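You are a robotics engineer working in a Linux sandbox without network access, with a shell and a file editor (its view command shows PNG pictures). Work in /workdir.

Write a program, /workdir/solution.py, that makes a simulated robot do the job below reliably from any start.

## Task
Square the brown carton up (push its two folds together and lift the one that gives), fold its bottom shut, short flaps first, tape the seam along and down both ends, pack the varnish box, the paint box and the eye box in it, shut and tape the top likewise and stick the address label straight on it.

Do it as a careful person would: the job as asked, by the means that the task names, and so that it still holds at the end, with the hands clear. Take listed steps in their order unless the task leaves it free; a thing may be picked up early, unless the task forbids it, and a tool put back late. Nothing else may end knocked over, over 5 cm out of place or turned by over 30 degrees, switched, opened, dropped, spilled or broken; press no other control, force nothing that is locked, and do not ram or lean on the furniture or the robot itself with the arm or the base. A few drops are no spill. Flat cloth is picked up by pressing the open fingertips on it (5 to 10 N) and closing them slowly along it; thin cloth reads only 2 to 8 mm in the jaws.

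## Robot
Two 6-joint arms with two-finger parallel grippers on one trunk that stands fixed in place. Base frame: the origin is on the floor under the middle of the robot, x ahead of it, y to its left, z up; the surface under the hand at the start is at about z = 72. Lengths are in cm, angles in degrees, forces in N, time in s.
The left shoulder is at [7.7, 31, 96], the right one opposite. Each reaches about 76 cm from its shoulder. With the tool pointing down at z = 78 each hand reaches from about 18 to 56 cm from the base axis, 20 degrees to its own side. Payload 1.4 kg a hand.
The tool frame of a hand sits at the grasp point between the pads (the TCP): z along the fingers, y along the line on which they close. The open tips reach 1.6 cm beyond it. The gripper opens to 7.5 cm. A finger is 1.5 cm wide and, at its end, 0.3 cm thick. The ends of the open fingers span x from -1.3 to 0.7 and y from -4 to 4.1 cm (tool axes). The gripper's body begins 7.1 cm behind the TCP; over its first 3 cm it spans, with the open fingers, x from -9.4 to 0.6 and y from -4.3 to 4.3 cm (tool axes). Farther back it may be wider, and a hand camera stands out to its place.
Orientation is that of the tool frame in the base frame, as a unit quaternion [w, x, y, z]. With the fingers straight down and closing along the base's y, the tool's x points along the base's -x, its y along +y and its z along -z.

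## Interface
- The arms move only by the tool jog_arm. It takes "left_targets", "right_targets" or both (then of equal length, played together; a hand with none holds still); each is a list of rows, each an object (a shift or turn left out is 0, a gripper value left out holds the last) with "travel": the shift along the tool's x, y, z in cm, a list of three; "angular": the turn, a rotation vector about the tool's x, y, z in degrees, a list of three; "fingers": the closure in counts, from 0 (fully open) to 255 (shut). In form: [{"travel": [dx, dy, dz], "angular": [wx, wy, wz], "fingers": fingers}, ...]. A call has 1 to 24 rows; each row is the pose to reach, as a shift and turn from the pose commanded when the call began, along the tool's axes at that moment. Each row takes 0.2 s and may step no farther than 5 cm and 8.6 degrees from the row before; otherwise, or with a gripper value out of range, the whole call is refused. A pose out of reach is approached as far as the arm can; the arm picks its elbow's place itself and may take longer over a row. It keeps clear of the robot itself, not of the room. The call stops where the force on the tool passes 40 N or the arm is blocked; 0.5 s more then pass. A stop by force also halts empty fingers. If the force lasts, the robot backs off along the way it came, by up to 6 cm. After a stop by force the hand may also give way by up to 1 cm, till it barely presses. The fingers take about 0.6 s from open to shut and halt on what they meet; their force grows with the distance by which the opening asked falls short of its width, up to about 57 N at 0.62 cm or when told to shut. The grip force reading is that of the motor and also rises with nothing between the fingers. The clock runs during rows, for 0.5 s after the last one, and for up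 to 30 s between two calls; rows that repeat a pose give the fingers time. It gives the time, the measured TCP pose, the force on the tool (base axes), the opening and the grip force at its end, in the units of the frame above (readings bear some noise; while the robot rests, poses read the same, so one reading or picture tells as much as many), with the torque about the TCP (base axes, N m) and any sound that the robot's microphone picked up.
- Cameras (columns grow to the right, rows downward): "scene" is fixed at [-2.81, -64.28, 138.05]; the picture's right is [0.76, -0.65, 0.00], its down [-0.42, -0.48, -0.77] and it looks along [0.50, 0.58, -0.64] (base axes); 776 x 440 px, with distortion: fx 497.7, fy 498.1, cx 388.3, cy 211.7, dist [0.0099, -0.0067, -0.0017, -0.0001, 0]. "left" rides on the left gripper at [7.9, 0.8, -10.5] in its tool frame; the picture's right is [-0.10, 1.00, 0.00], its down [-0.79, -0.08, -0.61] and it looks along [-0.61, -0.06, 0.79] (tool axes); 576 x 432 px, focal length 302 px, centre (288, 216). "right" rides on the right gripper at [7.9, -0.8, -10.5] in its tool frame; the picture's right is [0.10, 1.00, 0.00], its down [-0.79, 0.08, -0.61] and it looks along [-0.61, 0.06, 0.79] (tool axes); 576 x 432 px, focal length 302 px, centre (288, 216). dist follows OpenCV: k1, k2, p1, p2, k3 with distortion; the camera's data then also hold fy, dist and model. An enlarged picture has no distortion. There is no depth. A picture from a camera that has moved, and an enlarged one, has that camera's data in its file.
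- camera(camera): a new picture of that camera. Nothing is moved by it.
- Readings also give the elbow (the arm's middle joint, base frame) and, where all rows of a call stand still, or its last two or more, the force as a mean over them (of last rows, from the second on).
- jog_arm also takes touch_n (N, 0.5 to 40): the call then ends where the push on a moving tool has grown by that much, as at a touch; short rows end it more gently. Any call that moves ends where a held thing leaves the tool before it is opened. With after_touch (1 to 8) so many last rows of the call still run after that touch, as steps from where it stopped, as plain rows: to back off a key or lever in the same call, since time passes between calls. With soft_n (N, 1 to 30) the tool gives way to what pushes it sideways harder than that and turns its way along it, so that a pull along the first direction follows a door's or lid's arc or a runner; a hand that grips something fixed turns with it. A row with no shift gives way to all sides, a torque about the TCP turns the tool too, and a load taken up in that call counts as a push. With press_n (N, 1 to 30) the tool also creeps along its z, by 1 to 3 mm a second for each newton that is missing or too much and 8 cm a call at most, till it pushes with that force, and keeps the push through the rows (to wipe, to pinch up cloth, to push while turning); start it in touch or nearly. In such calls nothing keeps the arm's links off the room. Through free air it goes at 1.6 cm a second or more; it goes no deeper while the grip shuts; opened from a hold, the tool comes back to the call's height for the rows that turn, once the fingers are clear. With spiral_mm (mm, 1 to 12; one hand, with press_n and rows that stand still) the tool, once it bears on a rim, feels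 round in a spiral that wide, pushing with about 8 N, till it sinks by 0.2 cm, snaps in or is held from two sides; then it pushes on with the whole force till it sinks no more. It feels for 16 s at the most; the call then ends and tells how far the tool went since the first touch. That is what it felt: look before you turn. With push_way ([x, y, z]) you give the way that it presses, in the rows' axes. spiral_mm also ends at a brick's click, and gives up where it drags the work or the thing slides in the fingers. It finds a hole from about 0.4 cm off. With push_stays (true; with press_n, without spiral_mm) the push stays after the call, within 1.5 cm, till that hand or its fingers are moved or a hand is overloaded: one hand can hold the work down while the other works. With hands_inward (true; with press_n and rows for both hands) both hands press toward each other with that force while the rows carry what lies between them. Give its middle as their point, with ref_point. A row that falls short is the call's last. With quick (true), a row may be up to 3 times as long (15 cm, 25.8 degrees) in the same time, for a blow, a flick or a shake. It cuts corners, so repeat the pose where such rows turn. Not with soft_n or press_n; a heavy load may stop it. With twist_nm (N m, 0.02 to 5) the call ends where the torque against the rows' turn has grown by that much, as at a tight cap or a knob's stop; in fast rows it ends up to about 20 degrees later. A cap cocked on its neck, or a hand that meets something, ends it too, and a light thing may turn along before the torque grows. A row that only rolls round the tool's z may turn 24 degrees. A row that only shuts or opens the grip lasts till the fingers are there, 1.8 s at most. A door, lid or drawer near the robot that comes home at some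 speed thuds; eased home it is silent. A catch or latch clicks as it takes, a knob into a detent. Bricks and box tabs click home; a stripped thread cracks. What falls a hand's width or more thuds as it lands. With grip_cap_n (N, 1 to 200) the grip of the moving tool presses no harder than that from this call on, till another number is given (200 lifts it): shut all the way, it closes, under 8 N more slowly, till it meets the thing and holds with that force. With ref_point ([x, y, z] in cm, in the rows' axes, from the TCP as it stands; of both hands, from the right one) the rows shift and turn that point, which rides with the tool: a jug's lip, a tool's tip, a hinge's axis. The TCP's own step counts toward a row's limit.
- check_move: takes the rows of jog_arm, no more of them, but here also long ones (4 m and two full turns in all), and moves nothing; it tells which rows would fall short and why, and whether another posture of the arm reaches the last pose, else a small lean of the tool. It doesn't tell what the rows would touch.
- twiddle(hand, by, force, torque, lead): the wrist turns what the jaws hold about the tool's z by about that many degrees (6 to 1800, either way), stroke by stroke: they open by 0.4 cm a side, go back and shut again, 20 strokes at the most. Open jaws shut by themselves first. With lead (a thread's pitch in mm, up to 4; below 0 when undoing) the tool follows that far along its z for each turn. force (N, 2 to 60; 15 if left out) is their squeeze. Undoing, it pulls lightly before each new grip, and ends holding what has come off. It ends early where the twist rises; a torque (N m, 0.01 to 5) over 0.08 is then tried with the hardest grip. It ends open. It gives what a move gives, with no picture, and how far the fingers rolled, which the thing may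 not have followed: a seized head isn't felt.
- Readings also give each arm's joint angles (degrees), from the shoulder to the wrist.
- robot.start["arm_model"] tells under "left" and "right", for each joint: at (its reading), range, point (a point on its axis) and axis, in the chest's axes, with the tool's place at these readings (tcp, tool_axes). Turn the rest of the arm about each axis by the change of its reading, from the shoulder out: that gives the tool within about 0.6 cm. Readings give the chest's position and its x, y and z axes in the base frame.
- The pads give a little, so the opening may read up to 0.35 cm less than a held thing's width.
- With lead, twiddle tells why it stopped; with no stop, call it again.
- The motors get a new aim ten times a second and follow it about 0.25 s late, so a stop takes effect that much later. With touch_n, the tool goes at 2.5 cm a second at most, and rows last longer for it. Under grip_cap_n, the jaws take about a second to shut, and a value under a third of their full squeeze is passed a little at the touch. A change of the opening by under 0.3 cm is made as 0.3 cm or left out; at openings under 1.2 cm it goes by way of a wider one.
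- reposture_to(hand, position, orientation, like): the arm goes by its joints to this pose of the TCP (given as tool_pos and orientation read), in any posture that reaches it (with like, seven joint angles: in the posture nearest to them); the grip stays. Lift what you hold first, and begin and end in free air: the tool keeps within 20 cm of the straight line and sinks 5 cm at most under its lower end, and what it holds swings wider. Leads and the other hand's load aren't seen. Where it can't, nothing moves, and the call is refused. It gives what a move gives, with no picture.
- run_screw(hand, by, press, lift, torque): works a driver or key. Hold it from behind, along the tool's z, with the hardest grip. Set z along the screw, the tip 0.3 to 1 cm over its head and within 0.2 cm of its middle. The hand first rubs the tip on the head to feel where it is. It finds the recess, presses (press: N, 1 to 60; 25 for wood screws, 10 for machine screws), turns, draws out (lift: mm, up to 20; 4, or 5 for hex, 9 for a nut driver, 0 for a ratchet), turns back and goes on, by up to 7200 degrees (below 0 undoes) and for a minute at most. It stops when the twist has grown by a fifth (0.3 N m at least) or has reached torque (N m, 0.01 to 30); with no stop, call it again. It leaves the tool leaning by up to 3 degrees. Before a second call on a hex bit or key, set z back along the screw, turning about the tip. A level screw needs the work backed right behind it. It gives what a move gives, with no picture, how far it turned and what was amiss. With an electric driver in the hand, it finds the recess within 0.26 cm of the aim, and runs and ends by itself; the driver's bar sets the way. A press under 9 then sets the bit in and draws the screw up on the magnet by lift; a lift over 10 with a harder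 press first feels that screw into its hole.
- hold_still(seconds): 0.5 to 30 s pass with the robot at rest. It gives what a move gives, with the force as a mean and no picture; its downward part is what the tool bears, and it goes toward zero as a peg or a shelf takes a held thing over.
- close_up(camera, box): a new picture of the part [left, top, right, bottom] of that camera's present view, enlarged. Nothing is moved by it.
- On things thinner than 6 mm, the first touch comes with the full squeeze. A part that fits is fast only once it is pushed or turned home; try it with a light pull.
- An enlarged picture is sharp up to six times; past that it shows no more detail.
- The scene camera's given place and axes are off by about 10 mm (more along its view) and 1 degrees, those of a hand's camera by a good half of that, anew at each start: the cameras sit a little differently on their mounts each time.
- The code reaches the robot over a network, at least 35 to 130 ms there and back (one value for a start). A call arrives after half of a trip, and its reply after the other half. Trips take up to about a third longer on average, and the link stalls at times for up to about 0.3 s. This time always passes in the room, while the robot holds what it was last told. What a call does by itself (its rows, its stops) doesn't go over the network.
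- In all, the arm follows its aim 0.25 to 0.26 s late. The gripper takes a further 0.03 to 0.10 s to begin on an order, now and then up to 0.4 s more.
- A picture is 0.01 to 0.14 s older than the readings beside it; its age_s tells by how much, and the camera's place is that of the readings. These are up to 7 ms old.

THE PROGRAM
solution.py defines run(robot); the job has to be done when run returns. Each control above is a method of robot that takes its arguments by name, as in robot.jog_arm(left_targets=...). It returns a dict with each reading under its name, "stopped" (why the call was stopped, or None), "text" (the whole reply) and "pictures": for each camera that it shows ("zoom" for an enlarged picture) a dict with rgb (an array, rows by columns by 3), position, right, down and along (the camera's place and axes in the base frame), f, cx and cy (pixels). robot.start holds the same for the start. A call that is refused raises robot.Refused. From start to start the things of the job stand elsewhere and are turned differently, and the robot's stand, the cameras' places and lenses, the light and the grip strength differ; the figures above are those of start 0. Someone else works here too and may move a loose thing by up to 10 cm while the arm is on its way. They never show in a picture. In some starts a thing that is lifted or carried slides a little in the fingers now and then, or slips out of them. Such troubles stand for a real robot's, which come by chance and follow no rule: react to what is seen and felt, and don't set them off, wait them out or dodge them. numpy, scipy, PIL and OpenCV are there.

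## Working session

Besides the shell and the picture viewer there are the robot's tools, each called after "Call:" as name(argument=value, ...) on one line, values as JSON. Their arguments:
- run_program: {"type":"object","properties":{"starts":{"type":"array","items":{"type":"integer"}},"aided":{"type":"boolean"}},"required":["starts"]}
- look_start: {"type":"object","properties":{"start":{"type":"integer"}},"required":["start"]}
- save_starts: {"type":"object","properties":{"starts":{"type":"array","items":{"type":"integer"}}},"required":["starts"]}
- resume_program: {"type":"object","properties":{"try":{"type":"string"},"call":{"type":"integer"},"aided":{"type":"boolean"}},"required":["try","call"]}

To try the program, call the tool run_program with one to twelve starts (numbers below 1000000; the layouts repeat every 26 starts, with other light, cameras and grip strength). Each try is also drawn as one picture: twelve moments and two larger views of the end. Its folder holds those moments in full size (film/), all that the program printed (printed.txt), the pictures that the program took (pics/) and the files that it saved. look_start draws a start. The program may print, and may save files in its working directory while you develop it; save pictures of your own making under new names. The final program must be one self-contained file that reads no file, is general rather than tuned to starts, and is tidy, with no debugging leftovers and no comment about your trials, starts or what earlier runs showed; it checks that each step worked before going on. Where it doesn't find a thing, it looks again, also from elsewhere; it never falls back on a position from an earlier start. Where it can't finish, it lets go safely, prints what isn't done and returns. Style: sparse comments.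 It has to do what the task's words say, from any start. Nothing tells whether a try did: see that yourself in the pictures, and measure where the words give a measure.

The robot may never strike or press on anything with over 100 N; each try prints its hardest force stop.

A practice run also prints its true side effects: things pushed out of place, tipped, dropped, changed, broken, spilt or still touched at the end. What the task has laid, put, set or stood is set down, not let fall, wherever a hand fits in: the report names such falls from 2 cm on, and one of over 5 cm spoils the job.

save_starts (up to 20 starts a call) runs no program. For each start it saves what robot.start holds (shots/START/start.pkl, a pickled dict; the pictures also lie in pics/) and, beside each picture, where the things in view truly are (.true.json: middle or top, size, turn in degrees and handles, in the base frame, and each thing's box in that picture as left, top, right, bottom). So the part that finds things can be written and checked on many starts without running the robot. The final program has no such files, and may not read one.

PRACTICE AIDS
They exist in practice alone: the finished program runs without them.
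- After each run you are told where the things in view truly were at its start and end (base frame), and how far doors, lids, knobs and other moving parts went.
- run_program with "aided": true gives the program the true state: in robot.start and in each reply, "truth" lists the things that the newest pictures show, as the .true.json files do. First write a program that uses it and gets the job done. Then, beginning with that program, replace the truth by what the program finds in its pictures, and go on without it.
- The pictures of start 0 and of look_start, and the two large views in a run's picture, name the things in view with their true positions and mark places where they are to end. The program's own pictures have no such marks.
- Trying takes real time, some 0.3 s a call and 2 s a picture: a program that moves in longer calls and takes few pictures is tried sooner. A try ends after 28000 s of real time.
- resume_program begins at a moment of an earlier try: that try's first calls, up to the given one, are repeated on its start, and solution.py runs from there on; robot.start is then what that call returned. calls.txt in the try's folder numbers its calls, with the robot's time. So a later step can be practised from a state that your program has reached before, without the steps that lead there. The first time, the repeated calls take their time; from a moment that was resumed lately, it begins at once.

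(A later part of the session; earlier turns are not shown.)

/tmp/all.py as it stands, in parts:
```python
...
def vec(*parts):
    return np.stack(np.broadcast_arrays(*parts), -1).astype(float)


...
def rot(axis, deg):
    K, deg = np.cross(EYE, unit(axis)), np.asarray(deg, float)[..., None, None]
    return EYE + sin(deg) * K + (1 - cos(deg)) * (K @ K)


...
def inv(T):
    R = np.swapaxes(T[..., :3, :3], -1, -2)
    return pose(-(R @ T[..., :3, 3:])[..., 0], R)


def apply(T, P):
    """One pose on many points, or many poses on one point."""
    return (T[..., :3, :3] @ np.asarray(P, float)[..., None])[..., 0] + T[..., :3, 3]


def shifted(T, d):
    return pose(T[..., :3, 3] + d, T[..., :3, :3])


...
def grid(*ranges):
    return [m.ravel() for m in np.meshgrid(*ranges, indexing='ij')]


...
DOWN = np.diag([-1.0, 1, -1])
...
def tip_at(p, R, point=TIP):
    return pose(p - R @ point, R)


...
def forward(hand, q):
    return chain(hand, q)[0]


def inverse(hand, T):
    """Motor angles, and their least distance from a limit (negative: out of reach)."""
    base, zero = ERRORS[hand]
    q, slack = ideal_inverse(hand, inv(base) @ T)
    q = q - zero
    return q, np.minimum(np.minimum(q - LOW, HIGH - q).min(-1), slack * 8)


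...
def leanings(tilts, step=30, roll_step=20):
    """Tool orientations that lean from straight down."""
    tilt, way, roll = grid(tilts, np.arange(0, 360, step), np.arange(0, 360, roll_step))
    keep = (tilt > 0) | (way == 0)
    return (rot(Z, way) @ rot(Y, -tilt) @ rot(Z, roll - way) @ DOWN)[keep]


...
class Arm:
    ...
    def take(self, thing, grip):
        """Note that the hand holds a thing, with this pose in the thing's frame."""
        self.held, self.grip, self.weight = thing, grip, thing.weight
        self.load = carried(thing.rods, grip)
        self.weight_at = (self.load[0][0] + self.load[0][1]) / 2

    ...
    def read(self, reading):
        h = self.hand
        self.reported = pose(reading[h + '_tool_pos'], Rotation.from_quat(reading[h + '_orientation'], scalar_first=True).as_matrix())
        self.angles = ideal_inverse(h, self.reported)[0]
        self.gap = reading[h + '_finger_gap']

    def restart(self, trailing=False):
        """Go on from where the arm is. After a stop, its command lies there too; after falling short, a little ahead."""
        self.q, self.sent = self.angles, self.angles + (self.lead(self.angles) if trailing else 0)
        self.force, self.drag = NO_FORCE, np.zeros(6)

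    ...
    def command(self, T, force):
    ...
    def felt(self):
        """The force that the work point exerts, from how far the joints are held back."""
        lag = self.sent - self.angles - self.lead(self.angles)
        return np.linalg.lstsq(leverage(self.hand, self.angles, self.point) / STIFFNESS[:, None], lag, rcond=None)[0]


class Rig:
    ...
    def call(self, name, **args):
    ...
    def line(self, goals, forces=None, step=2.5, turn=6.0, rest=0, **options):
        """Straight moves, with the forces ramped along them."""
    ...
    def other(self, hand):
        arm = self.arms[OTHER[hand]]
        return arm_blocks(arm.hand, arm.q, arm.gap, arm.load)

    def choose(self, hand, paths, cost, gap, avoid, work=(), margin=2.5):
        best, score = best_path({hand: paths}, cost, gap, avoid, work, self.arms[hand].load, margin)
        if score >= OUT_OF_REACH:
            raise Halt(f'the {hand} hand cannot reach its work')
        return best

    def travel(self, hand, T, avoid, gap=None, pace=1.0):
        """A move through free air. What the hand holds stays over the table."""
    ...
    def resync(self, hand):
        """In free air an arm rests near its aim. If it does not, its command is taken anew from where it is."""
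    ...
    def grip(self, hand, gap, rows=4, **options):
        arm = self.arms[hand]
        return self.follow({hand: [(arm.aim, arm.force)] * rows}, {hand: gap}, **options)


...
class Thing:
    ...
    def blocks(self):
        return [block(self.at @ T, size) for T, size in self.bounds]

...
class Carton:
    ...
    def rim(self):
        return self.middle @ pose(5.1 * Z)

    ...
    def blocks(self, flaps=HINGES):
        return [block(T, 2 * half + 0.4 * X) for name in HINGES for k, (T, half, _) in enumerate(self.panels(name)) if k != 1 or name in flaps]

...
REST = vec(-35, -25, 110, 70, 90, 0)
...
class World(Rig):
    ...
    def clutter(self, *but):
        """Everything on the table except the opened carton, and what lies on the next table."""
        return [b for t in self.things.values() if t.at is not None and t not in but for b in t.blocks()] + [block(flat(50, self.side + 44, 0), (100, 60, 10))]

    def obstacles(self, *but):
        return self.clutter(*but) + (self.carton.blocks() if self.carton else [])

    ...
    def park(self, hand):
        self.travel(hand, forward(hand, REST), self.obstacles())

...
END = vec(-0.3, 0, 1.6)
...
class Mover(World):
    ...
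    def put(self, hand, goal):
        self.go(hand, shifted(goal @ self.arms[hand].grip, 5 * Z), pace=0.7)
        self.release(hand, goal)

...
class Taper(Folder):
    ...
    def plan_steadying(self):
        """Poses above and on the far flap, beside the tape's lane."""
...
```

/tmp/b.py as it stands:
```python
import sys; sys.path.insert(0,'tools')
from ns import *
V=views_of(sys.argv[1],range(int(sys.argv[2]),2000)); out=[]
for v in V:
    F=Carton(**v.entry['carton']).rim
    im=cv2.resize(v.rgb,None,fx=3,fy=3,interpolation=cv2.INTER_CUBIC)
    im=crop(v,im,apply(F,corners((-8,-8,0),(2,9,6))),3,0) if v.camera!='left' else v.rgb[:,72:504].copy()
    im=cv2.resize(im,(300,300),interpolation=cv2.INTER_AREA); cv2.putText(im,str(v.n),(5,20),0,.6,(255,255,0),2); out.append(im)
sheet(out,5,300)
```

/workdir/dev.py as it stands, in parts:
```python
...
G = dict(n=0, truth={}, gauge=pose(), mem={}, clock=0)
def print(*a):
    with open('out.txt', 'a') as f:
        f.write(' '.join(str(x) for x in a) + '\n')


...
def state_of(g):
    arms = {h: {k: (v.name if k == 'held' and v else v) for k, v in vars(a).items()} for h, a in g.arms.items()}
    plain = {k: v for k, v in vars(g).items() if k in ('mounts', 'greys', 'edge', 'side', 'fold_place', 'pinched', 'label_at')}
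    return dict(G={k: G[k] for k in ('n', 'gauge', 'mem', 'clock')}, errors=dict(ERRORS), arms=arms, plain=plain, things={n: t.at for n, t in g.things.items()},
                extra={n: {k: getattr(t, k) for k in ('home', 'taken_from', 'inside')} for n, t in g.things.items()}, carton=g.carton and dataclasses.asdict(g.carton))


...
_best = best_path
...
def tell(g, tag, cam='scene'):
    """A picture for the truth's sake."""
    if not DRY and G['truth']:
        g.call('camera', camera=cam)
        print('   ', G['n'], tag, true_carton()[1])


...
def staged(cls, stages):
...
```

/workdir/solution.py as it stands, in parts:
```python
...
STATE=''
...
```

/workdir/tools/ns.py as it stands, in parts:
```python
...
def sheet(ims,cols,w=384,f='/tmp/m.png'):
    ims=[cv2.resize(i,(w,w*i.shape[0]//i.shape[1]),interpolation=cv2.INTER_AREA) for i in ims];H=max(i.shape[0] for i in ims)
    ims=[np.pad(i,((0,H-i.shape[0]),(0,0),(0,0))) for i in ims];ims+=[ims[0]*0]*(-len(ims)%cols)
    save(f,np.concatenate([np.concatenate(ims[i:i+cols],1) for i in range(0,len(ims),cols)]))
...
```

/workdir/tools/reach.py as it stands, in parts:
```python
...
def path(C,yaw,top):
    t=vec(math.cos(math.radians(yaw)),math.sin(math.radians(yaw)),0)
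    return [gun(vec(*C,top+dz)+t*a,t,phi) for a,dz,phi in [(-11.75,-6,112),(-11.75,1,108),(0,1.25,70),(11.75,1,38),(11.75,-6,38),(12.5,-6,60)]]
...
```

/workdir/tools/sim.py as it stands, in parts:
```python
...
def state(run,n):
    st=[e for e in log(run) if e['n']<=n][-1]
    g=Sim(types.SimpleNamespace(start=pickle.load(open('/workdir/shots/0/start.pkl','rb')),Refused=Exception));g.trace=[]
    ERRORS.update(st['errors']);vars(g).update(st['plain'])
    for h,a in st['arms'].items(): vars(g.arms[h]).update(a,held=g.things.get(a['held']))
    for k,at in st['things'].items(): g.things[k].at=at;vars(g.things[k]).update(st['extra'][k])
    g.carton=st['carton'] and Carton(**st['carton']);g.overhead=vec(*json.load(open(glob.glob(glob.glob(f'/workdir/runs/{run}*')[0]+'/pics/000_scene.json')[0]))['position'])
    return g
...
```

View /tmp/m.png

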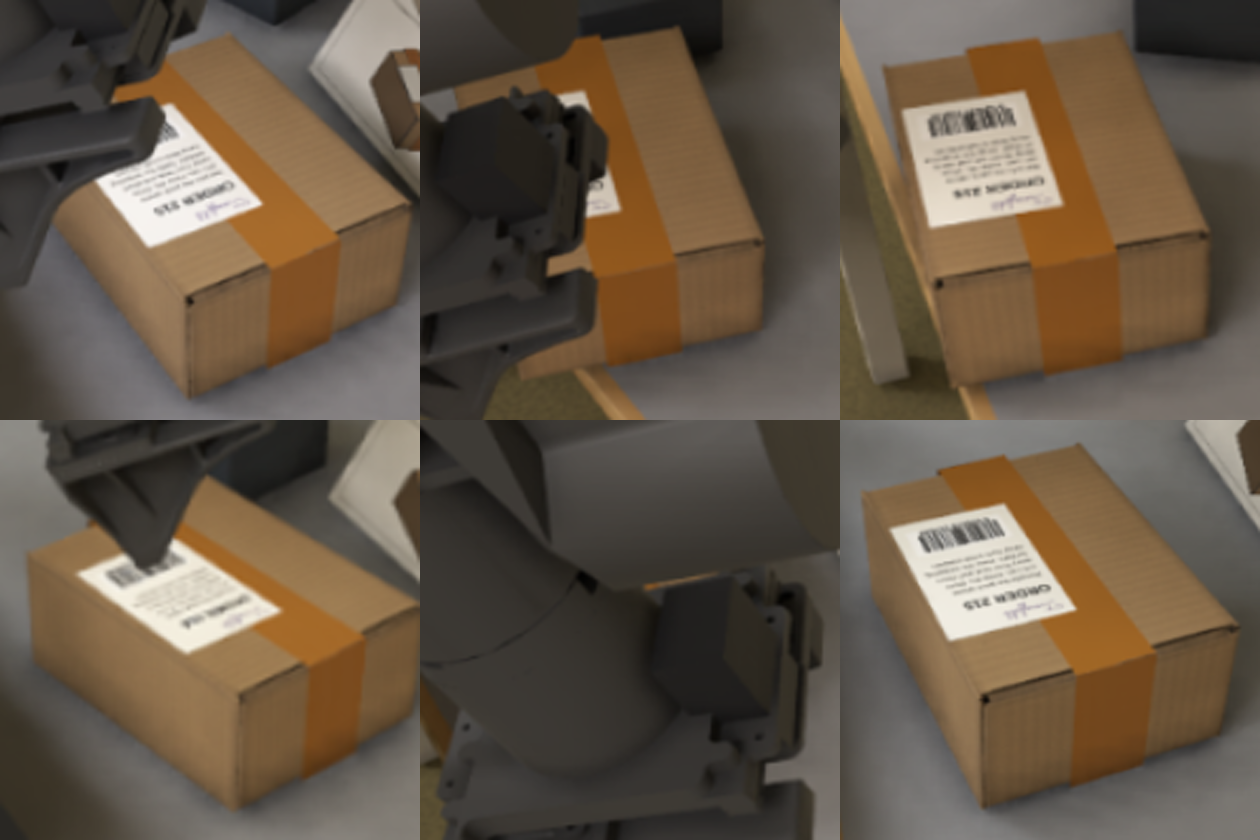

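```bash
cd /workdir && cat tools/b.py && cat > exp/drag.py <<'EOF'
def step(g):
    g.left.read(g.robot.start); g.right.read(g.robot.start); G['n'] = 690
    g.carton = g.carton.closed
    arm = g.right; arm.take(g.gun, inv(g.gun.at) @ arm.at if g.gun.at is not None and 0 else arm.grip); g.gun.at = None
    above, down = g.plan_steadying()
    L = g.left; L.point = END
    L.q = inverse('left', down)[0]; L.drag = np.zeros(6); L.sent = L.command(down, -15 * Z)
    arm.restart(True)
    def pics(tag):
        print(tag, apply(inv(g.carton.rim), L.tip), apply(inv(g.carton.rim), apply(L.aim, END)), L.felt(), G.get('last', {}).get('left_contact_force'))
        for c in ('left', 'right'): g.call('camera', camera=c)
        tell(g, tag)
    pics('down')
    g.line({'left': above}, step=1.2)
    pics('above')
    a = L.q.copy()
    for t in (0.1, 0.2, 0.35):
        g.line({'left': forward('left', a + t * (REST - a))})
        pics('t%.2f' % t)
    g.park('left'); pics('parked')
    g.put('right', g.gun.taken_from); pics('put')
run = staged(Job, [('x', step)])
EOF
python3 tools/b.py exp/drag.py 079_start81 651 x
```

```text
import sys,pickle,glob
# usage: b.py exp.py [try stage [as-stage]]
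st=''
if len(sys.argv)>2:
    d=glob.glob(f'/workdir/runs/{sys.argv[2]}*')[0]
    f=open(d+'/log.pkl','rb')
    while True:
        e=pickle.load(f)
        if e['stage']==sys.argv[3] or str(e['n'])==sys.argv[3]: break
    e['stage']=sys.argv[-1]
    st=pickle.dumps(e).hex();print(d.split('/')[-1],'call',e['n'])
src=''.join(open(f).read() for f in sorted(glob.glob('/workdir/src/*.py')))+f"\nSTATE='{st}'\n"+open('/workdir/dev.py').read()
for p in sys.argv[1].split(','): src+='\n'+open('/workdir/'+p).read()
open('/workdir/solution.py','w').write(src)
compile(src,'s','exec')
079_start81 call 651
```

Call:
resume_program(try="079_start81", call=690, aided=true)

```text
start 81: the program crashed; ended at 1257 s after 0 calls; force stops 0; side effects: order carton front top is still touched; order gun is still touched; picture: runs/080_start81/film.png
truly, at the start (base frame, cm): brown carton middle [43.1, -11.7, 72.2], turned -78.0 degrees; varnish box middle [52.0, 23.8, 74.1], turned -13.0 degrees; brown carton inside top [38.8, -12.6, 79.8], turned -78.0 degrees; paint box middle [53.9, 9.9, 73.6], turned -84.0 degrees; eye box middle [62.4, 6.1, 73.4], turned -154.0 degrees; address label middle [64.3, 18.5, 79.5], turned -91.0 degrees; brown carton left bottom flap middle [34.2, -10.5, 72.8], turned to 0.0 degrees (shut 90.0, open 0.0); brown carton front bottom flap middle [34.4, -13.5, 72.2], turned to 0.0 degrees (shut 90.0, open 0.0); brown carton left wall middle [42.5, -8.8, 72.8], turned to 2.0 degrees (shut 90.0, open 0.0); brown carton back bottom flap middle [37.5, -28.2, 73.1], turned to 0.0 degrees (shut 90.0, open 0.0); brown carton back wall middle [46.2, -26.4, 73.1], turned to 178.0 degrees (shut 90.0, open 0.0); brown carton left top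 flap middle [50.8, -7.0, 72.8], turned to 0.0 degrees (shut 90.0, open 0.0); gift tray middle [30.3, 65.0, 73.7], turned -90.0 degrees; brown carton front top flap middle [51.8, -9.9, 72.2], turned to 0.0 degrees (shut 90.0, open 0.0); brown carton back top flap middle [54.9, -24.5, 73.1], turned to 0.0 degrees (shut 90.0, open 0.0); folded yellow t-shirt middle [51.5, 64.5, 75.0], turned -89.0 degrees
truly, at the end (base frame, cm): brown carton middle [52.3, -14.0, 77.2], turned -49.0 degrees; paint box middle [44.7, -20.7, 74.3], turned 131.0 degrees; address label middle [64.3, 18.5, 79.5], turned -91.0 degrees; brown carton front top flap middle [49.4, -16.5, 82.3], turned to 90.3 degrees (shut 90.0, open 0.0); brown carton left top flap middle [42.0, -13.9, 81.9], turned to 90.0 degrees (shut 90.0, open 0.0); red tape gun middle [34.1, -4.9, 99.9], turned -45.0 degrees; brown carton left wall middle [39.5, -11.0, 77.2], turned to 89.7 degrees (shut 90.0, open 0.0); brown carton back top flap middle [43.7, -21.7, 82.3], turned to 90.3 degrees (shut 90.0, open 0.0); leaflet middle [79.2, -17.0, 85.3], turned -90.0 degrees; label feeder middle [66.9, 18.4, 75.7], turned -91.0 degrees
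truly, parts that move: brown carton left bottom flap turns from 90 (shut) to 0 (open) degrees: 0 at the start, 0 to 111.4 on the way, 89.7 at the end; brown carton front bottom flap turns from 90 (shut) to 0 (open) degrees: 0 at the start, -1 to 90.3 on the way, 90 at the end; brown carton left wall turns from 90 (shut) to 0 (open) degrees: 2 at the start, 2 to 135 on the way, 89.7 at the end; brown carton back bottom flap turns from 90 (shut) to 0 (open) degrees: 0 at the start, -0.4 to 90.3 on the way, 90 at the end; brown carton back wall turns from 90 (shut) to 0 (open) degrees: 178 at the start, 45 to 178 on the way, 90.3 at the end; brown carton left top flap turns from 90 (shut) to 0 (open) degrees: 0 at the start, -1.1 to 109.8 on the way, 90 at the end; brown carton front top flap turns from 90 (shut) to 0 (open) degrees: 0 at the start, -2.5 to 90.3 on the way, 90.3 at the end; brown carton back top flap turns from 90 (shut) to 0 (open) degrees: 0 at the start, -1.6 to 90.3 on the way, 90.3 at the end
Traceback (most recent call last):
  File "solution.py", line 2243, in run
    g = G['g'] = cls(robot)
                 ~~~^^^^^^^
  File "solution.py", line 1032, in __init__
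    self.overhead = vec(*robot.start['pictures']['scene']['position'])
                         ~~~~~~~~~~~~~~~~~~~~~~~^^^^^^^^^
KeyError: 'scene'
```

```bash
cd /workdir && python3 - <<'EOF'
s=open('dev.py').read()
s=s.replace("""        g = G['g'] = cls(robot)
""","""        if STATE and 'scene' not in robot.start.get('pictures', {}):
            robot.start['pictures'] = dict(scene=dict(position=(0, 60, 138)))
        g = G['g'] = cls(robot)
""").replace("'fold_place', 'pinched', 'label_at')","'fold_place', 'pinched', 'label_at', 'overhead')")
open('dev.py','w').write(s)
EOF
python3 tools/b.py exp/drag.py 079_start81 651 x
```

```text
079_start81 call 651
```

Call:
resume_program(try="079_start81", call=690, aided=true)

```text
start 81: the program ran to its end; ended at 1288 s after 34 calls; force stops 0; side effects: none; picture: runs/081_start81/film.png
truly, at the start (base frame, cm): brown carton middle [43.1, -11.7, 72.2], turned -78.0 degrees; varnish box middle [52.0, 23.8, 74.1], turned -13.0 degrees; brown carton inside top [38.8, -12.6, 79.8], turned -78.0 degrees; paint box middle [53.9, 9.9, 73.6], turned -84.0 degrees; eye box middle [62.4, 6.1, 73.4], turned -154.0 degrees; address label middle [64.3, 18.5, 79.5], turned -91.0 degrees; brown carton left bottom flap middle [34.2, -10.5, 72.8], turned to 0.0 degrees (shut 90.0, open 0.0); brown carton front bottom flap middle [34.4, -13.5, 72.2], turned to 0.0 degrees (shut 90.0, open 0.0); brown carton left wall middle [42.5, -8.8, 72.8], turned to 2.0 degrees (shut 90.0, open 0.0); brown carton back bottom flap middle [37.5, -28.2, 73.1], turned to 0.0 degrees (shut 90.0, open 0.0); brown carton back wall middle [46.2, -26.4, 73.1], turned to 178.0 degrees (shut 90.0, open 0.0); brown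 carton left top flap middle [50.8, -7.0, 72.8], turned to 0.0 degrees (shut 90.0, open 0.0); gift tray middle [30.3, 65.0, 73.7], turned -90.0 degrees; brown carton front top flap middle [51.8, -9.9, 72.2], turned to 0.0 degrees (shut 90.0, open 0.0); brown carton back top flap middle [54.9, -24.5, 73.1], turned to 0.0 degrees (shut 90.0, open 0.0); folded yellow t-shirt middle [51.5, 64.5, 75.0], turned -89.0 degrees
truly, at the end (base frame, cm): brown carton middle [50.4, 43.1, 77.2], turned -30.0 degrees; address label middle [64.3, 18.5, 79.5], turned -91.0 degrees; red tape gun middle [54.6, -54.9, 74.9], turned 19.0 degrees; doll chest middle [52.8, -82.5, 72.8], turned -90.0 degrees; doll back middle [42.8, -82.5, 73.2], turned -90.0 degrees; brown carton left top flap middle [40.6, 39.9, 81.9], turned to 90.0 degrees (shut 90.0, open 0.0); brown carton left wall middle [37.3, 41.8, 77.2], turned to 89.7 degrees (shut 90.0, open 0.0); brown carton back top flap middle [44.6, 33.1, 82.3], turned to 90.2 degrees (shut 90.0, open 0.0); brown carton front top flap middle [48.5, 39.8, 82.3], turned to 90.3 degrees (shut 90.0, open 0.0); brown carton back wall middle [42.7, 29.8, 77.2], turned to 90.3 degrees (shut 90.0, open 0.0); right doll arm middle [52.1, -92.0, 72.9], turned -90.0 degrees; left doll arm middle [60.5, -92.0, 72.9], turned -90.0 degrees; brown carton right top flap middle [52.5, 33.0, 81.9], turned to 90.0 degrees (shut 90.0, open 0.0); gift tray middle [30.3, 65.0, 73.7], turned -90.0 degrees; brown carton right wall middle [55.8, 31.1, 77.2], turned to 89.7 degrees (shut 90.0, open 0.0)
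truly, parts that move: brown carton left bottom flap turns from 90 (shut) to 0 (open) degrees: 0 at the start, 0 to 89.7 on the way, 89.7 at the end; brown carton front bottom flap turns from 90 (shut) to 0 (open) degrees: 0 at the start, 0 to 90 on the way, 90 at the end; brown carton left wall turns from 90 (shut) to 0 (open) degrees: 2 at the start, 2 to 89.7 on the way, 89.7 at the end; brown carton back bottom flap turns from 90 (shut) to 0 (open) degrees: 0 at the start, 0 to 90 on the way, 90 at the end; brown carton back wall turns from 90 (shut) to 0 (open) degrees: 178 at the start, 90.3 to 178 on the way, 90.3 at the end; brown carton left top flap turns from 90 (shut) to 0 (open) degrees: 0 at the start, 0 to 90 on the way, 90 at the end; brown carton front top flap turns from 90 (shut) to 0 (open) degrees: 0 at the start, 0 to 90.3 on the way, 90.3 at the end; brown carton back top flap turns from 90 (shut) to 0 (open) degrees: 0 at the start, 0 to 90.3 on the way, 90.2 at the end
```

```bash
cd /workdir; d=$(ls -d runs/08* | tail -1); cat $d/out.txt; ls $d/pics | head -50 | tr '\n' ' '
```

```text
== x call 651 t 1188.3
down [ 5.47  4.7  -0.23] [5.6 4.  0.3] [  2.21   1.29 -18.67] None
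    693 down (46.5 -18.9 z77.2) yaw 42.0 skew -0.3 up 1.00 Tb=90 Tf=90 Tl=90
STOP 694 row 5 (row 5: the arm is stretched; short by 1.4 cm and 1.0 degrees) ['<module>', 'run', 'step', 'line']
above [ 9.58 -0.09  3.76] [ 9.58 -0.09  3.76] [-0.01  1.64  1.07] [-4.3, 0.1, 2.6]
    697 above (49.9 -18.8 z77.2) yaw 41.6 skew -0.3 up 1.00 Tb=90 Tf=90 Tl=90
t0.10 [17.27  4.13  0.95] [17.01  2.21  7.69] [0.91 1.58 7.49] [3.6, -3.1, -2.9]
    701 t0.10 (55.3 -11.4 z77.2) yaw 45.9 skew -0.3 up 1.00 Tb=90 Tf=90 Tl=90
t0.20 [24.11  7.55  6.29] [23.57  6.32 11.36] [-1.56  0.78  7.78] [9.7, -2.7, 0.8]
    705 t0.20 (57.8 -3.1 z80.5) yaw 52.4 skew -0.3 up 0.95 Tb=90 Tf=90 Tl=90
t0.35 [30.63 16.36 11.17] [31.02 15.25 16.13] [-2.78  0.92 10.05] [7.6, -3.6, -2.2]
    709 t0.35 (58.1 10.5 z84.1) yaw 53.0 skew -0.3 up 0.82 Bf=90 Tb=90 Tf=90 Tl=90
parked [22.85 60.73 20.51] [22.77 60.81 20.54] [-0.14 -0.23  0.42] [0.7, -1.2, 0.9]
    715 parked (45.7 36.6 z77.2) yaw 60.7 skew -0.3 up 1.00 Bb=90 Tb=90 Tf=90 Tl=90 Tr=90
717 > release right [ 55.6 -54.6]
put [22.85 60.8  20.38] [22.77 60.81 20.54] [-0.37 -0.34  1.42] [-0.1, -1.0, 0.5]
    724 put (45.7 36.6 z77.2) yaw 60.7 skew -0.3 up 1.00 Tb=90 Tf=90 Tl=90 Tr=90
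== end call 724 t 1287.9
750_left.json 750_left.png 751_right.json 751_right.png 752_scene.json 752_scene.png 754_left.json 754_left.png 755_right.json 755_right.png 756_scene.json 756_scene.png 758_left.json 758_left.png 759_right.json 759_right.png 760_scene.json 760_scene.png 762_left.json 762_left.png 763_right.json 763_right.png 764_scene.json 764_scene.png 766_left.json 766_left.png 767_right.json 767_right.png 768_scene.json 768_scene.png 772_left.json 772_left.png 773_right.json 773_right.png 774_scene.json 774_scene.png 781_left.json 781_left.png 782_right.json 782_right.png 783_scene.json 783_scene.png 
```

```bash
cd /workdir && cat > /tmp/a.py <<'EOF'
import sys;sys.path.insert(0,'/workdir/tools')
from ns import *
d='/workdir/runs/081_start81/pics/'
ims=[cv2.resize(cv2.imread(d+f+'.png')[:,:,::-1],(576,432) if 'scene' not in f else (762,432))[:, :576] if 'scene' not in f else cv2.resize(cv2.imread(d+f+'.png')[40:340,60:460,::-1],(576,432)) for f in ('750_left','752_scene','758_left','760_scene','766_left','768_scene')]
sheet(ims,2,560)
EOF
python3 /tmp/a.py
```

```text
(no output)
```

View /tmp/m.png

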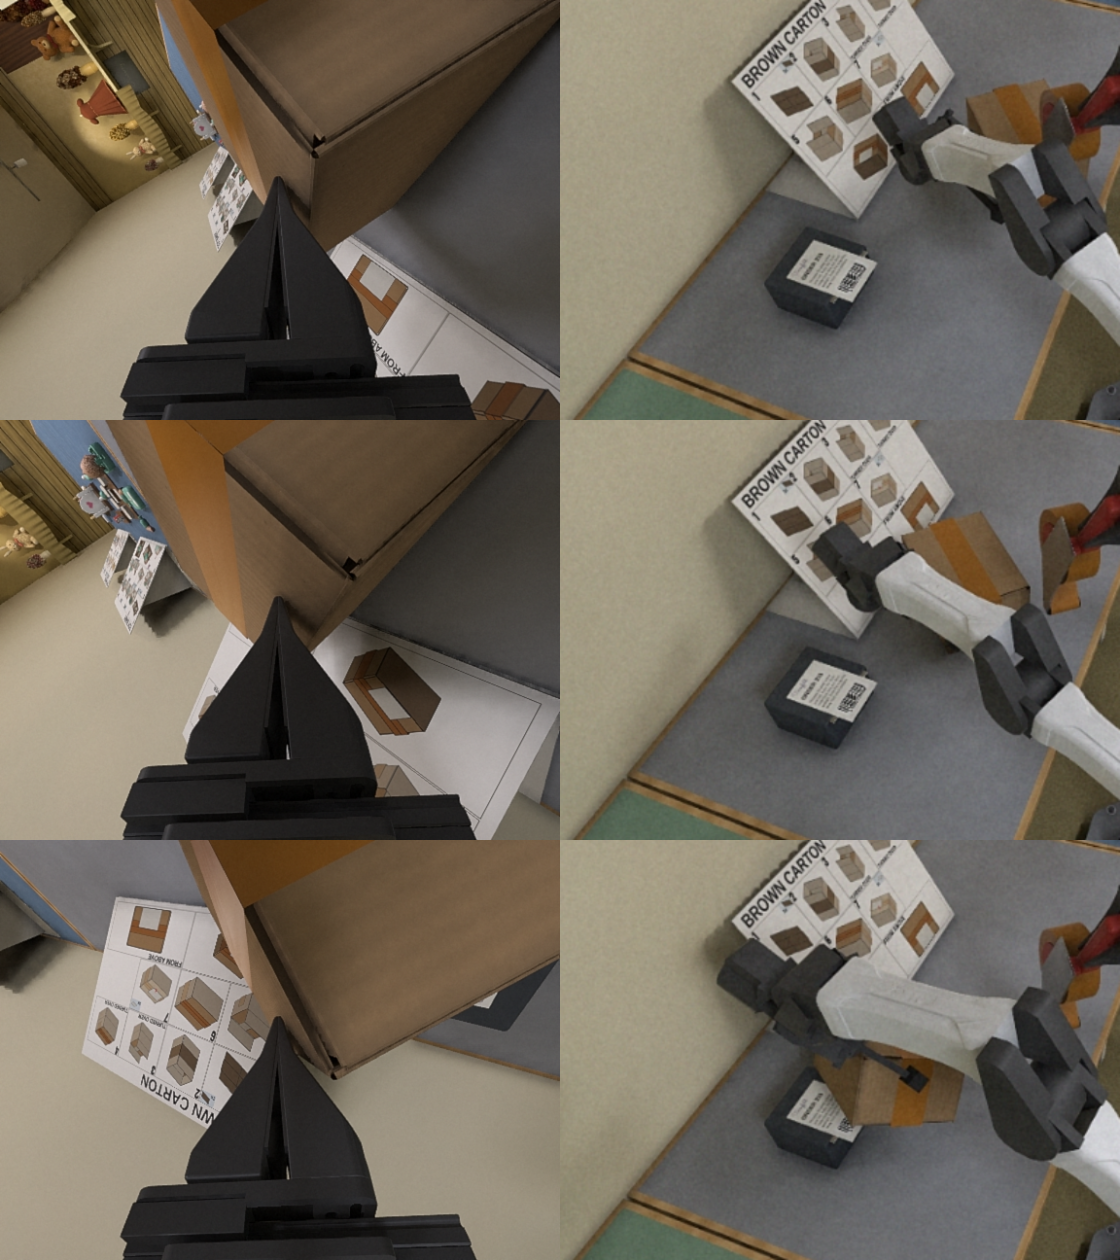

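```bash
cd /workdir && cat > exp/drag2.py <<'EOF'
def step(g):
    g.left.read(g.robot.start); g.right.read(g.robot.start); G['n'] = 690
    g.carton = g.carton.closed; rim = g.carton.rim; Q = rim[:3, :3]
    R = g.right; R.take(g.gun, R.grip); g.gun.at = None
    above, down = g.plan_steadying()
    L = g.left; L.point = END
    L.q = inverse('left', down)[0]; L.drag = np.zeros(6); L.sent = L.command(down, -15 * Z)
    print('axes', (Q.T @ down[:3, :3]).T, inverse('left', down))
    R.restart(True)
    g.put('right', g.gun.taken_from)
    at = lambda a: apply(inv(rim), a.tip).round(2)
    Rs = leanings(np.arange(16, 50, 8), 20, 30)
    paths = np.stack([tip_at(apply(rim, vec(-3.5, -4, z)), Rs, END) for z in (4, 0.3)], 1)
    up, on = paths[g.choose('right', paths, np.zeros(len(Rs)), 0, g.clutter() + g.other('right'), g.carton.blocks())]
    R.point = END
    g.travel('right', up, g.obstacles(), 0)
    g.line({'right': on}, {'right': -10 * Z}, step=1)
    L.restart(True); g.line({'left': L.aim}); g.resync('left')
    print('slack', at(L), L.felt())
    T0 = L.at
    for f in (3, 6, 9, 12, 15):
        g.line({'left': T0}, {'left': f * Z}, rest=1)
        print('pull', f, at(L), L.felt(), at(R))
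        if at(L)[2] > 1.5: break
    tell(g, 'pulled')
    g.line({'left': above}); g.resync('left')
    for y in (5, 1):
      for force in (10, 14, 18, 22, 27):
        d = shifted(down, Q @ vec(0, y - 4, 0))
        g.line({'left': shifted(d, 3 * Z)})
        g.line({'left': d}, {'left': -force * Z}, step=1, rest=1)
        a = at(L)
        g.line({'left': d}, {'left': Q @ vec(0, 2.5, -force)}, rest=5)
        b = at(L), L.felt()
        g.line({'left': shifted(d, 2 * Z)}, step=1.2, rest=1)
        print(y, force, a, *b, 'lifted', at(L), L.felt())
        if at(L)[2] < 1.3:
            for f in (3, 6, 9, 12, 15):
                g.line({'left': d}, {'left': f * Z}, rest=1)
                print('  pull', f, at(L), at(R))
                if at(L)[2] > 1.5: break
    tell(g, 'end')
run = staged(Job, [('x', step)])
EOF
python3 tools/b.py exp/drag2.py 079_start81 651 x
```

```text
079_start81 call 651
```

Call:
resume_program(try="079_start81", call=690, aided=true)

```text
start 81: the program ran to its end; ended at 1387 s after 80 calls; force stops 0; side effects: order carton back top is still touched; picture: runs/082_start81/film.png
truly, at the start (base frame, cm): brown carton middle [43.1, -11.7, 72.2], turned -78.0 degrees; varnish box middle [52.0, 23.8, 74.1], turned -13.0 degrees; brown carton inside top [38.8, -12.6, 79.8], turned -78.0 degrees; paint box middle [53.9, 9.9, 73.6], turned -84.0 degrees; eye box middle [62.4, 6.1, 73.4], turned -154.0 degrees; address label middle [64.3, 18.5, 79.5], turned -91.0 degrees; brown carton left bottom flap middle [34.2, -10.5, 72.8], turned to 0.0 degrees (shut 90.0, open 0.0); brown carton front bottom flap middle [34.4, -13.5, 72.2], turned to 0.0 degrees (shut 90.0, open 0.0); brown carton left wall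 middle [42.5, -8.8, 72.8], turned to 2.0 degrees (shut 90.0, open 0.0); brown carton back bottom flap middle [37.5, -28.2, 73.1], turned to 0.0 degrees (shut 90.0, open 0.0); brown carton back wall middle [46.2, -26.4, 73.1], turned to 178.0 degrees (shut 90.0, open 0.0); brown carton left top flap middle [50.8, -7.0, 72.8], turned to 0.0 degrees (shut 90.0, open 0.0); gift tray middle [30.3, 65.0, 73.7], turned -90.0 degrees; brown carton front top flap middle [51.8, -9.9, 72.2], turned to 0.0 degrees (shut 90.0, open 0.0); brown carton back top flap middle [54.9, -24.5, 73.1], turned to 0.0 degrees (shut 90.0, open 0.0); folded yellow t-shirt middle [51.5, 64.5, 75.0], turned -89.0 degrees
truly, at the end (base frame, cm): brown carton middle [52.7, -14.8, 77.2], turned -51.0 degrees; varnish box middle [50.8, -17.2, 74.9], turned 126.0 degrees; address label middle [64.3, 18.5, 79.5], turned -91.0 degrees; brown carton back top flap middle [43.8, -22.2, 82.3], turned to 90.2 degrees (shut 90.0, open 0.0); brown carton front top flap middle [49.8, -17.2, 82.3], turned to 90.2 degrees (shut 90.0, open 0.0); brown carton right top flap middle [51.1, -25.0, 81.9], turned to 89.9 degrees (shut 90.0, open 0.0); brown carton back wall middle [40.9, -24.6, 77.2], turned to 90.4 degrees (shut 90.0, open 0.0); brown carton left top flap middle [42.5, -14.4, 81.9], turned to 89.9 degrees (shut 90.0, open 0.0); brown carton right wall middle [53.5, -28.0, 77.2], turned to 89.6 degrees (shut 90.0, open 0.0); brown carton left wall middle [40.0, -11.4, 77.2], turned to 89.6 degrees (shut 90.0, open 0.0); brown carton left bottom flap middle [42.5, -14.4, 72.5], turned to 89.7 degrees (shut 90.0, open 0.0); leaflet middle [79.2, -17.0, 85.3], turned -90.0 degrees; red tape gun middle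 [54.6, -54.9, 74.9], turned 19.0 degrees; label feeder middle [66.9, 18.4, 75.7], turned -91.0 degrees
truly, parts that move: brown carton left bottom flap turns from 90 (shut) to 0 (open) degrees: 0 at the start, 0 to 89.7 on the way, 89.7 at the end; brown carton front bottom flap turns from 90 (shut) to 0 (open) degrees: 0 at the start, 0 to 0 on the way, 0 at the end; brown carton left wall turns from 90 (shut) to 0 (open) degrees: 2 at the start, 2 to 89.7 on the way, 89.6 at the end; brown carton back bottom flap turns from 90 (shut) to 0 (open) degrees: 0 at the start, 0 to 0 on the way, 0 at the end; brown carton back wall turns from 90 (shut) to 0 (open) degrees: 178 at the start, 90.4 to 178 on the way, 90.4 at the end; brown carton left top flap turns from 90 (shut) to 0 (open) degrees: 0 at the start, 0 to 90 on the way, 89.9 at the end; brown carton front top flap turns from 90 (shut) to 0 (open) degrees: 0 at the start, 0 to 90.3 on the way, 90.2 at the end; brown carton back top flap turns from 90 (shut) to 0 (open) degrees: 0 at the start, 0 to 90.3 on the way, 90.2 at the end
```

```bash
cd /workdir; d=$(ls -d runs/08* | tail -1); cat $d/out.txt
```

```text
== x call 651 t 1188.3
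axes [[-0.14  0.71 -0.69]
 [ 0.7  -0.42 -0.58]
 [-0.7  -0.56 -0.44]] (array([31.04, 63.92, 58.25, 17.12, 32.53, -5.38]), np.float64(28.479835894741655))
692 > release right [ 55.6 -54.6]
slack [ 5.47  4.68 -0.24] [ 0. -0.  0.]
pull 3 [ 5.39  4.67 -0.13] [ 0.13 -0.05  2.92] [-4.07 -3.24 -0.11]
pull 6 [5.4  4.67 0.01] [ 0.13 -0.33  5.86] [-4.07 -3.24 -0.1 ]
pull 9 [5.34 4.66 0.15] [ 1.04 -2.3   9.38] [-4.07 -3.24 -0.1 ]
pull 12 [5.28 4.57 0.33] [ 1.88 -3.63 12.39] [-4.08 -3.25 -0.1 ]
pull 15 [5.22 4.6  0.48] [ 2.22 -4.36 15.41] [-4.08 -3.25 -0.1 ]
    706 pulled (46.5 -18.9 z77.2) yaw 42.2 skew -0.3 up 1.00 Bl=90 Tb=90 Tf=90 Tl=90
5 10 [ 5.46  5.05 -0.15] [ 5.36  5.23 -0.31] [-1.44  3.59 -9.94] lifted [5.29 4.89 0.69] [-0.22  3.91  2.44]
  pull 3 [5.37 4.9  0.47] [-4.07 -3.28 -0.15]
  pull 6 [5.27 4.89 0.61] [-4.08 -3.28 -0.15]
  pull 9 [5.16 4.85 0.82] [-4.08 -3.28 -0.15]
  pull 12 [5.35 4.48 1.22] [-4.08 -3.28 -0.14]
  pull 15 [5.29 4.07 1.78] [-4.08 -3.28 -0.14]
5 14 [ 6.11  4.91 -0.78] [ 6.07  4.94 -0.72] [ -2.54   3.93 -13.35] lifted [5.87 4.49 0.67] [-1.71  4.11  3.28]
  pull 3 [5.89 4.52 0.48] [-4.07 -3.31 -0.15]
  pull 6 [5.83 4.47 0.61] [-4.07 -3.31 -0.15]
  pull 9 [5.7  4.44 0.82] [-4.07 -3.31 -0.15]
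  pull 12 [5.64 4.37 1.  ] [-4.07 -3.31 -0.15]
  pull 15 [5.16 4.03 1.8 ] [-4.07 -3.31 -0.15]
5 18 [ 5.93  4.98 -1.15] [ 5.9   5.   -1.15] [ -2.47   4.71 -16.53] lifted [5.93 4.6  0.66] [-1.24  1.85  4.  ]
  pull 3 [5.88 4.65 0.48] [-4.05 -3.33 -0.14]
  pull 6 [5.71 4.6  0.61] [-4.05 -3.34 -0.15]
  pull 9 [5.65 4.55 0.8 ] [-4.05 -3.33 -0.15]
  pull 12 [5.55 4.42 0.97] [-4.05 -3.34 -0.14]
  pull 15 [5.19 4.1  1.72] [-4.05 -3.34 -0.14]
STOP 737 stopped in row 8 (left hand): the arm was blocked (hand on something outside); the commanded pose is now the measured one ['<module>', 'run', 'step', 'line']
5 22 [5.72 4.5  1.35] [ 5.68  4.96 -0.5 ] [ -1.8    2.93 -20.82] lifted [5.77 5.04 1.04] [ 0.19 -1.1   2.92]
  pull 3 [5.63 4.25 0.89] [-3.84 -3.64  0.28]
  pull 6 [5.65 4.29 1.  ] [-3.84 -3.63  0.28]
  pull 9 [5.3  3.95 1.93] [-3.84 -3.63  0.28]
5 27 [ 5.99  5.52 -1.22] [ 5.9   5.56 -1.23] [ -2.35   1.89 -24.67] lifted [6.   4.91 1.34] [-0.37 -1.4   2.67]
1 10 [6.01 1.62 0.19] [5.95 1.7  0.16] [ -0.38  -1.58 -11.01] lifted [5.89 1.08 1.34] [ 0.79 -3.01  2.26]
1 14 [ 5.96  1.49 -0.02] [ 5.89  1.64 -0.06] [ -1.2   -0.19 -14.37] lifted [5.93 1.04 1.09] [ 1.61 -3.84  2.41]
  pull 3 [5.52 0.12 0.91] [-3.84 -3.63  0.27]
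  pull 6 [5.39 0.24 1.12] [-3.84 -3.63  0.27]
  pull 9 [ 5.42 -0.33  2.61] [-3.84 -3.63  0.27]
1 18 [ 5.74  1.57 -0.39] [ 5.65  1.69 -0.41] [ -1.27   0.7  -17.72] lifted [5.89 1.08 1.54] [ 0.77 -3.57  2.23]
1 22 [ 5.88  1.9  -1.15] [ 5.86  1.95 -1.17] [ -1.89   1.02 -20.7 ] lifted [5.97 0.88 2.2 ] [-0.02 -3.19  1.67]
1 27 [ 5.96  2.02 -1.38] [ 5.88  2.06 -1.4 ] [ -2.16   1.08 -25.33] lifted [6.12 0.65 2.21] [ 0.73 -4.43  1.72]
    770 end (46.7 -19.5 z77.2) yaw 40.2 skew -0.4 up 1.00 Bl=90 Tb=90 Tf=90 Tl=90
== end call 770 t 1387.3
```

```bash
cd /workdir && cat > exp/drag3.py <<'EOF'
def step(g):
    g.left.read(g.robot.start); g.right.read(g.robot.start); G['n'] = 690
    g.carton = g.carton.closed; rim = g.carton.rim; Q = rim[:3, :3]
    R = g.right; R.take(g.gun, R.grip); g.gun.at = None
    above, down = g.plan_steadying()
    L = g.left; L.point = END
    L.q = inverse('left', down)[0]; L.drag = np.zeros(6); L.sent = L.command(down, -15 * Z)
    R.restart(True)
    g.put('right', g.gun.taken_from)
    at = lambda a: apply(inv(rim), a.tip).round(2)
    R.point = END
    for dip, r in ((26, 140), (26, 90), (26, 40), (26, 0), (45, 140), (45, 90), (45, 40), (45, 180), (65, 140), (65, 90), (65, 0)):
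        way, s, y = grid(np.arange(0, 360, 10), (-1, 1), (-7, -5))
        Rs = rot(Z, way) @ rot(Y, dip - 90) @ DOWN @ rot(Z, s * r)
        paths = np.stack([tip_at(apply(rim, vec(-5.6, y, z)), Rs, END) for z in (3, 0.3)], 1)
        i, score = _best({'right': paths}, 0 * way, 0, g.clutter() + g.other('right'), g.carton.blocks(), (), 1.5)
        print('dip', dip, 'roll', r, 'score %.0f' % score, Rs[i, 2])
        if score > 15: continue
        up, on = paths[i]
        g.travel('right', up, g.obstacles(), 0)
        for force in (9, 12, 15, 18, 22):
            g.line({'right': on}, {'right': -force * Z}, step=1, rest=2)
            g.line({'right': on}, {'right': Q @ vec(0, 2.5, -force)}, rest=4)
            b = at(R), R.felt()[2].round(1)
            g.line({'right': shifted(on, 2.2 * Z)}, step=1.2, rest=1)
            print('  ', force, *b, 'lifted', at(R)[2], 'STUCK' * int(at(R)[2] < 1.6))
            if at(R)[2] < 1.6:
                for f in (3, 6, 9, 12):
                    g.line({'right': on}, {'right': -f * on[:3, 2]}, rest=1)
                    print('      back', f, at(R))
                    if at(R)[2] > 1.2: break
                else:
                    g.grip('right', 2); g.line({'right': on}, {'right': 8 * Z}, rest=1); print('      opened', at(R)); g.grip('right', 0)
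                    if at(R)[2] < 1.6: return
                break
        g.line({'right': up}); g.resync('right')
    tell(g, 'end')
run = staged(Job, [('x', step)])
EOF
python3 tools/b.py exp/drag3.py 079_start81 651 x; cat > /tmp/a.py <<'EOF'
import sys;sys.path.insert(0,'/workdir/tools')
from sim import *
import re
for s in (79,80,81,85,89,91,95,96):
    for n in [int(m) for m in re.findall(r'^(\d+) seen tape gun.*\n\1 SEEN',open(f'/workdir/runs/079_start{s}/out.txt').read(),re.M)][:2]:
        g=state(f'079_start{s}',n);g.carton=g.carton.closed
        a,d=g.plan_steadying();print(s,n,'up in tool',d[2,:3],'y %.0f'%apply(inv(g.carton.rim),apply(d,END))[1],inverse('left',d)[0].round())
EOF
python3 /tmp/a.py
```

```text
079_start81 call 651
79 282 up in tool [-0.28 -0.78 -0.56] y 1 [36. 55. 57. 34. 42. 21.]
79 631 up in tool [-0.69 -0.58 -0.44] y 4 [37. 68. 51. 17. 37. -1.]
80 295 up in tool [-0.78  0.28 -0.56] y 1 [ 37.  55.  52.  36.  40. -70.]
80 647 up in tool [-0.58 -0.69 -0.44] y 1 [ 34.  58.  77. -13.  48.  24.]
81 279 up in tool [-0.89 -0.16 -0.44] y 1 [ 33.  59.  49.  28.  34. -32.]
81 651 up in tool [ 0.6  -0.22 -0.77] y 4 [ 32.  66.  50.  43.  53. 101.]
85 317 up in tool [-0.58 -0.69 -0.44] y 1 [32. 51. 71.  2. 47. 26.]
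85 688 up in tool [-0.31 -0.84 -0.44] y 4 [28. 72. 45. 27. 30. 19.]
89 298 up in tool [-0.89 -0.16 -0.44] y 1 [ 36.  51.  66.  22.  36. -32.]
89 632 up in tool [-0.31 -0.84 -0.44] y 4 [34. 71. 49. 22. 34. 25.]
91 294 up in tool [-0.82 -0.14 -0.56] y 1 [ 38.  53.  56.  35.  43. -40.]
91 648 up in tool [-0.89 -0.16 -0.44] y 1 [ 38.  69.  49.  18.  37. -34.]
95 304 up in tool [-0.89 -0.16 -0.44] y 1 [ 34.  58.  52.  32.  35. -35.]
96 374 up in tool [-0.82 -0.14 -0.56] y 1 [ 36.  54.  54.  36.  41. -36.]
96 729 up in tool [-0.69 -0.58 -0.44] y 4 [34. 64. 59. 14. 34. -2.]
```

Call:
resume_program(try="079_start81", call=690, aided=true)

```text
start 81: the program ran to its end; ended at 1635 s after 199 calls; force stops 0; side effects: order carton front top is still touched; picture: runs/083_start81/film.png
truly, at the start (base frame, cm): brown carton middle [43.1, -11.7, 72.2], turned -78.0 degrees; varnish box middle [52.0, 23.8, 74.1], turned -13.0 degrees; brown carton inside top [38.8, -12.6, 79.8], turned -78.0 degrees; paint box middle [53.9, 9.9, 73.6], turned -84.0 degrees; eye box middle [62.4, 6.1, 73.4], turned -154.0 degrees; address label middle [64.3, 18.5, 79.5], turned -91.0 degrees; brown carton left bottom flap middle [34.2, -10.5, 72.8], turned to 0.0 degrees (shut 90.0, open 0.0); brown carton front bottom flap middle [34.4, -13.5, 72.2], turned to 0.0 degrees (shut 90.0, open 0.0); brown carton left wall middle [42.5, -8.8, 72.8], turned to 2.0 degrees (shut 90.0, open 0.0); brown carton back bottom flap middle [37.5, -28.2, 73.1], turned to 0.0 degrees (shut 90.0, open 0.0); brown carton back wall middle [46.2, -26.4, 73.1], turned to 178.0 degrees (shut 90.0, open 0.0); brown carton left top flap middle [50.8, -7.0, 72.8], turned to 0.0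 degrees (shut 90.0, open 0.0); gift tray middle [30.3, 65.0, 73.7], turned -90.0 degrees; brown carton front top flap middle [51.8, -9.9, 72.2], turned to 0.0 degrees (shut 90.0, open 0.0); brown carton back top flap middle [54.9, -24.5, 73.1], turned to 0.0 degrees (shut 90.0, open 0.0); folded yellow t-shirt middle [51.5, 64.5, 75.0], turned -89.0 degrees
truly, at the end (base frame, cm): brown carton middle [52.4, -14.0, 77.2], turned -49.0 degrees; varnish box middle [50.6, -16.5, 74.9], turned 128.0 degrees; address label middle [64.3, 18.5, 79.5], turned -91.0 degrees; brown carton front top flap middle [49.5, -16.5, 82.3], turned to 90.2 degrees (shut 90.0, open 0.0); brown carton left top flap middle [42.1, -13.9, 81.9], turned to 89.9 degrees (shut 90.0, open 0.0); brown carton right top flap middle [51.2, -24.2, 81.9], turned to 89.9 degrees (shut 90.0, open 0.0); brown carton back top flap middle [43.8, -21.7, 82.3], turned to 89.8 degrees (shut 90.0, open 0.0); brown carton left wall middle [39.6, -11.1, 77.2], turned to 89.6 degrees (shut 90.0, open 0.0); brown carton back wall middle [40.9, -24.2, 77.2], turned to 90.4 degrees (shut 90.0, open 0.0); brown carton right wall middle [53.7, -27.1, 77.2], turned to 89.6 degrees (shut 90.0, open 0.0); brown carton left bottom flap middle [42.1, -13.9, 72.5], turned to 89.7 degrees (shut 90.0, open 0.0); red tape gun middle [54.5, -54.9, 74.9], turned 19.0 degrees; leaflet middle [79.2, -17.0, 85.3], turned -90.0 degrees; label feeder middle [66.9, 18.4, 75.7], turned -91.0 degrees
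truly, parts that move: brown carton left bottom flap turns from 90 (shut) to 0 (open) degrees: 0 at the start, 0 to 89.7 on the way, 89.7 at the end; brown carton front bottom flap turns from 90 (shut) to 0 (open) degrees: 0 at the start, 0 to 0 on the way, 0 at the end; brown carton left wall turns from 90 (shut) to 0 (open) degrees: 2 at the start, 2 to 89.7 on the way, 89.6 at the end; brown carton back bottom flap turns from 90 (shut) to 0 (open) degrees: 0 at the start, 0 to 0 on the way, 0 at the end; brown carton back wall turns from 90 (shut) to 0 (open) degrees: 178 at the start, 90.4 to 178 on the way, 90.4 at the end; brown carton left top flap turns from 90 (shut) to 0 (open) degrees: 0 at the start, 0 to 90 on the way, 89.9 at the end; brown carton front top flap turns from 90 (shut) to 0 (open) degrees: 0 at the start, 0 to 90.3 on the way, 90.2 at the end; brown carton back top flap turns from 90 (shut) to 0 (open) degrees: 0 at the start, 0 to 90.3 on the way, 89.8 at the end
```

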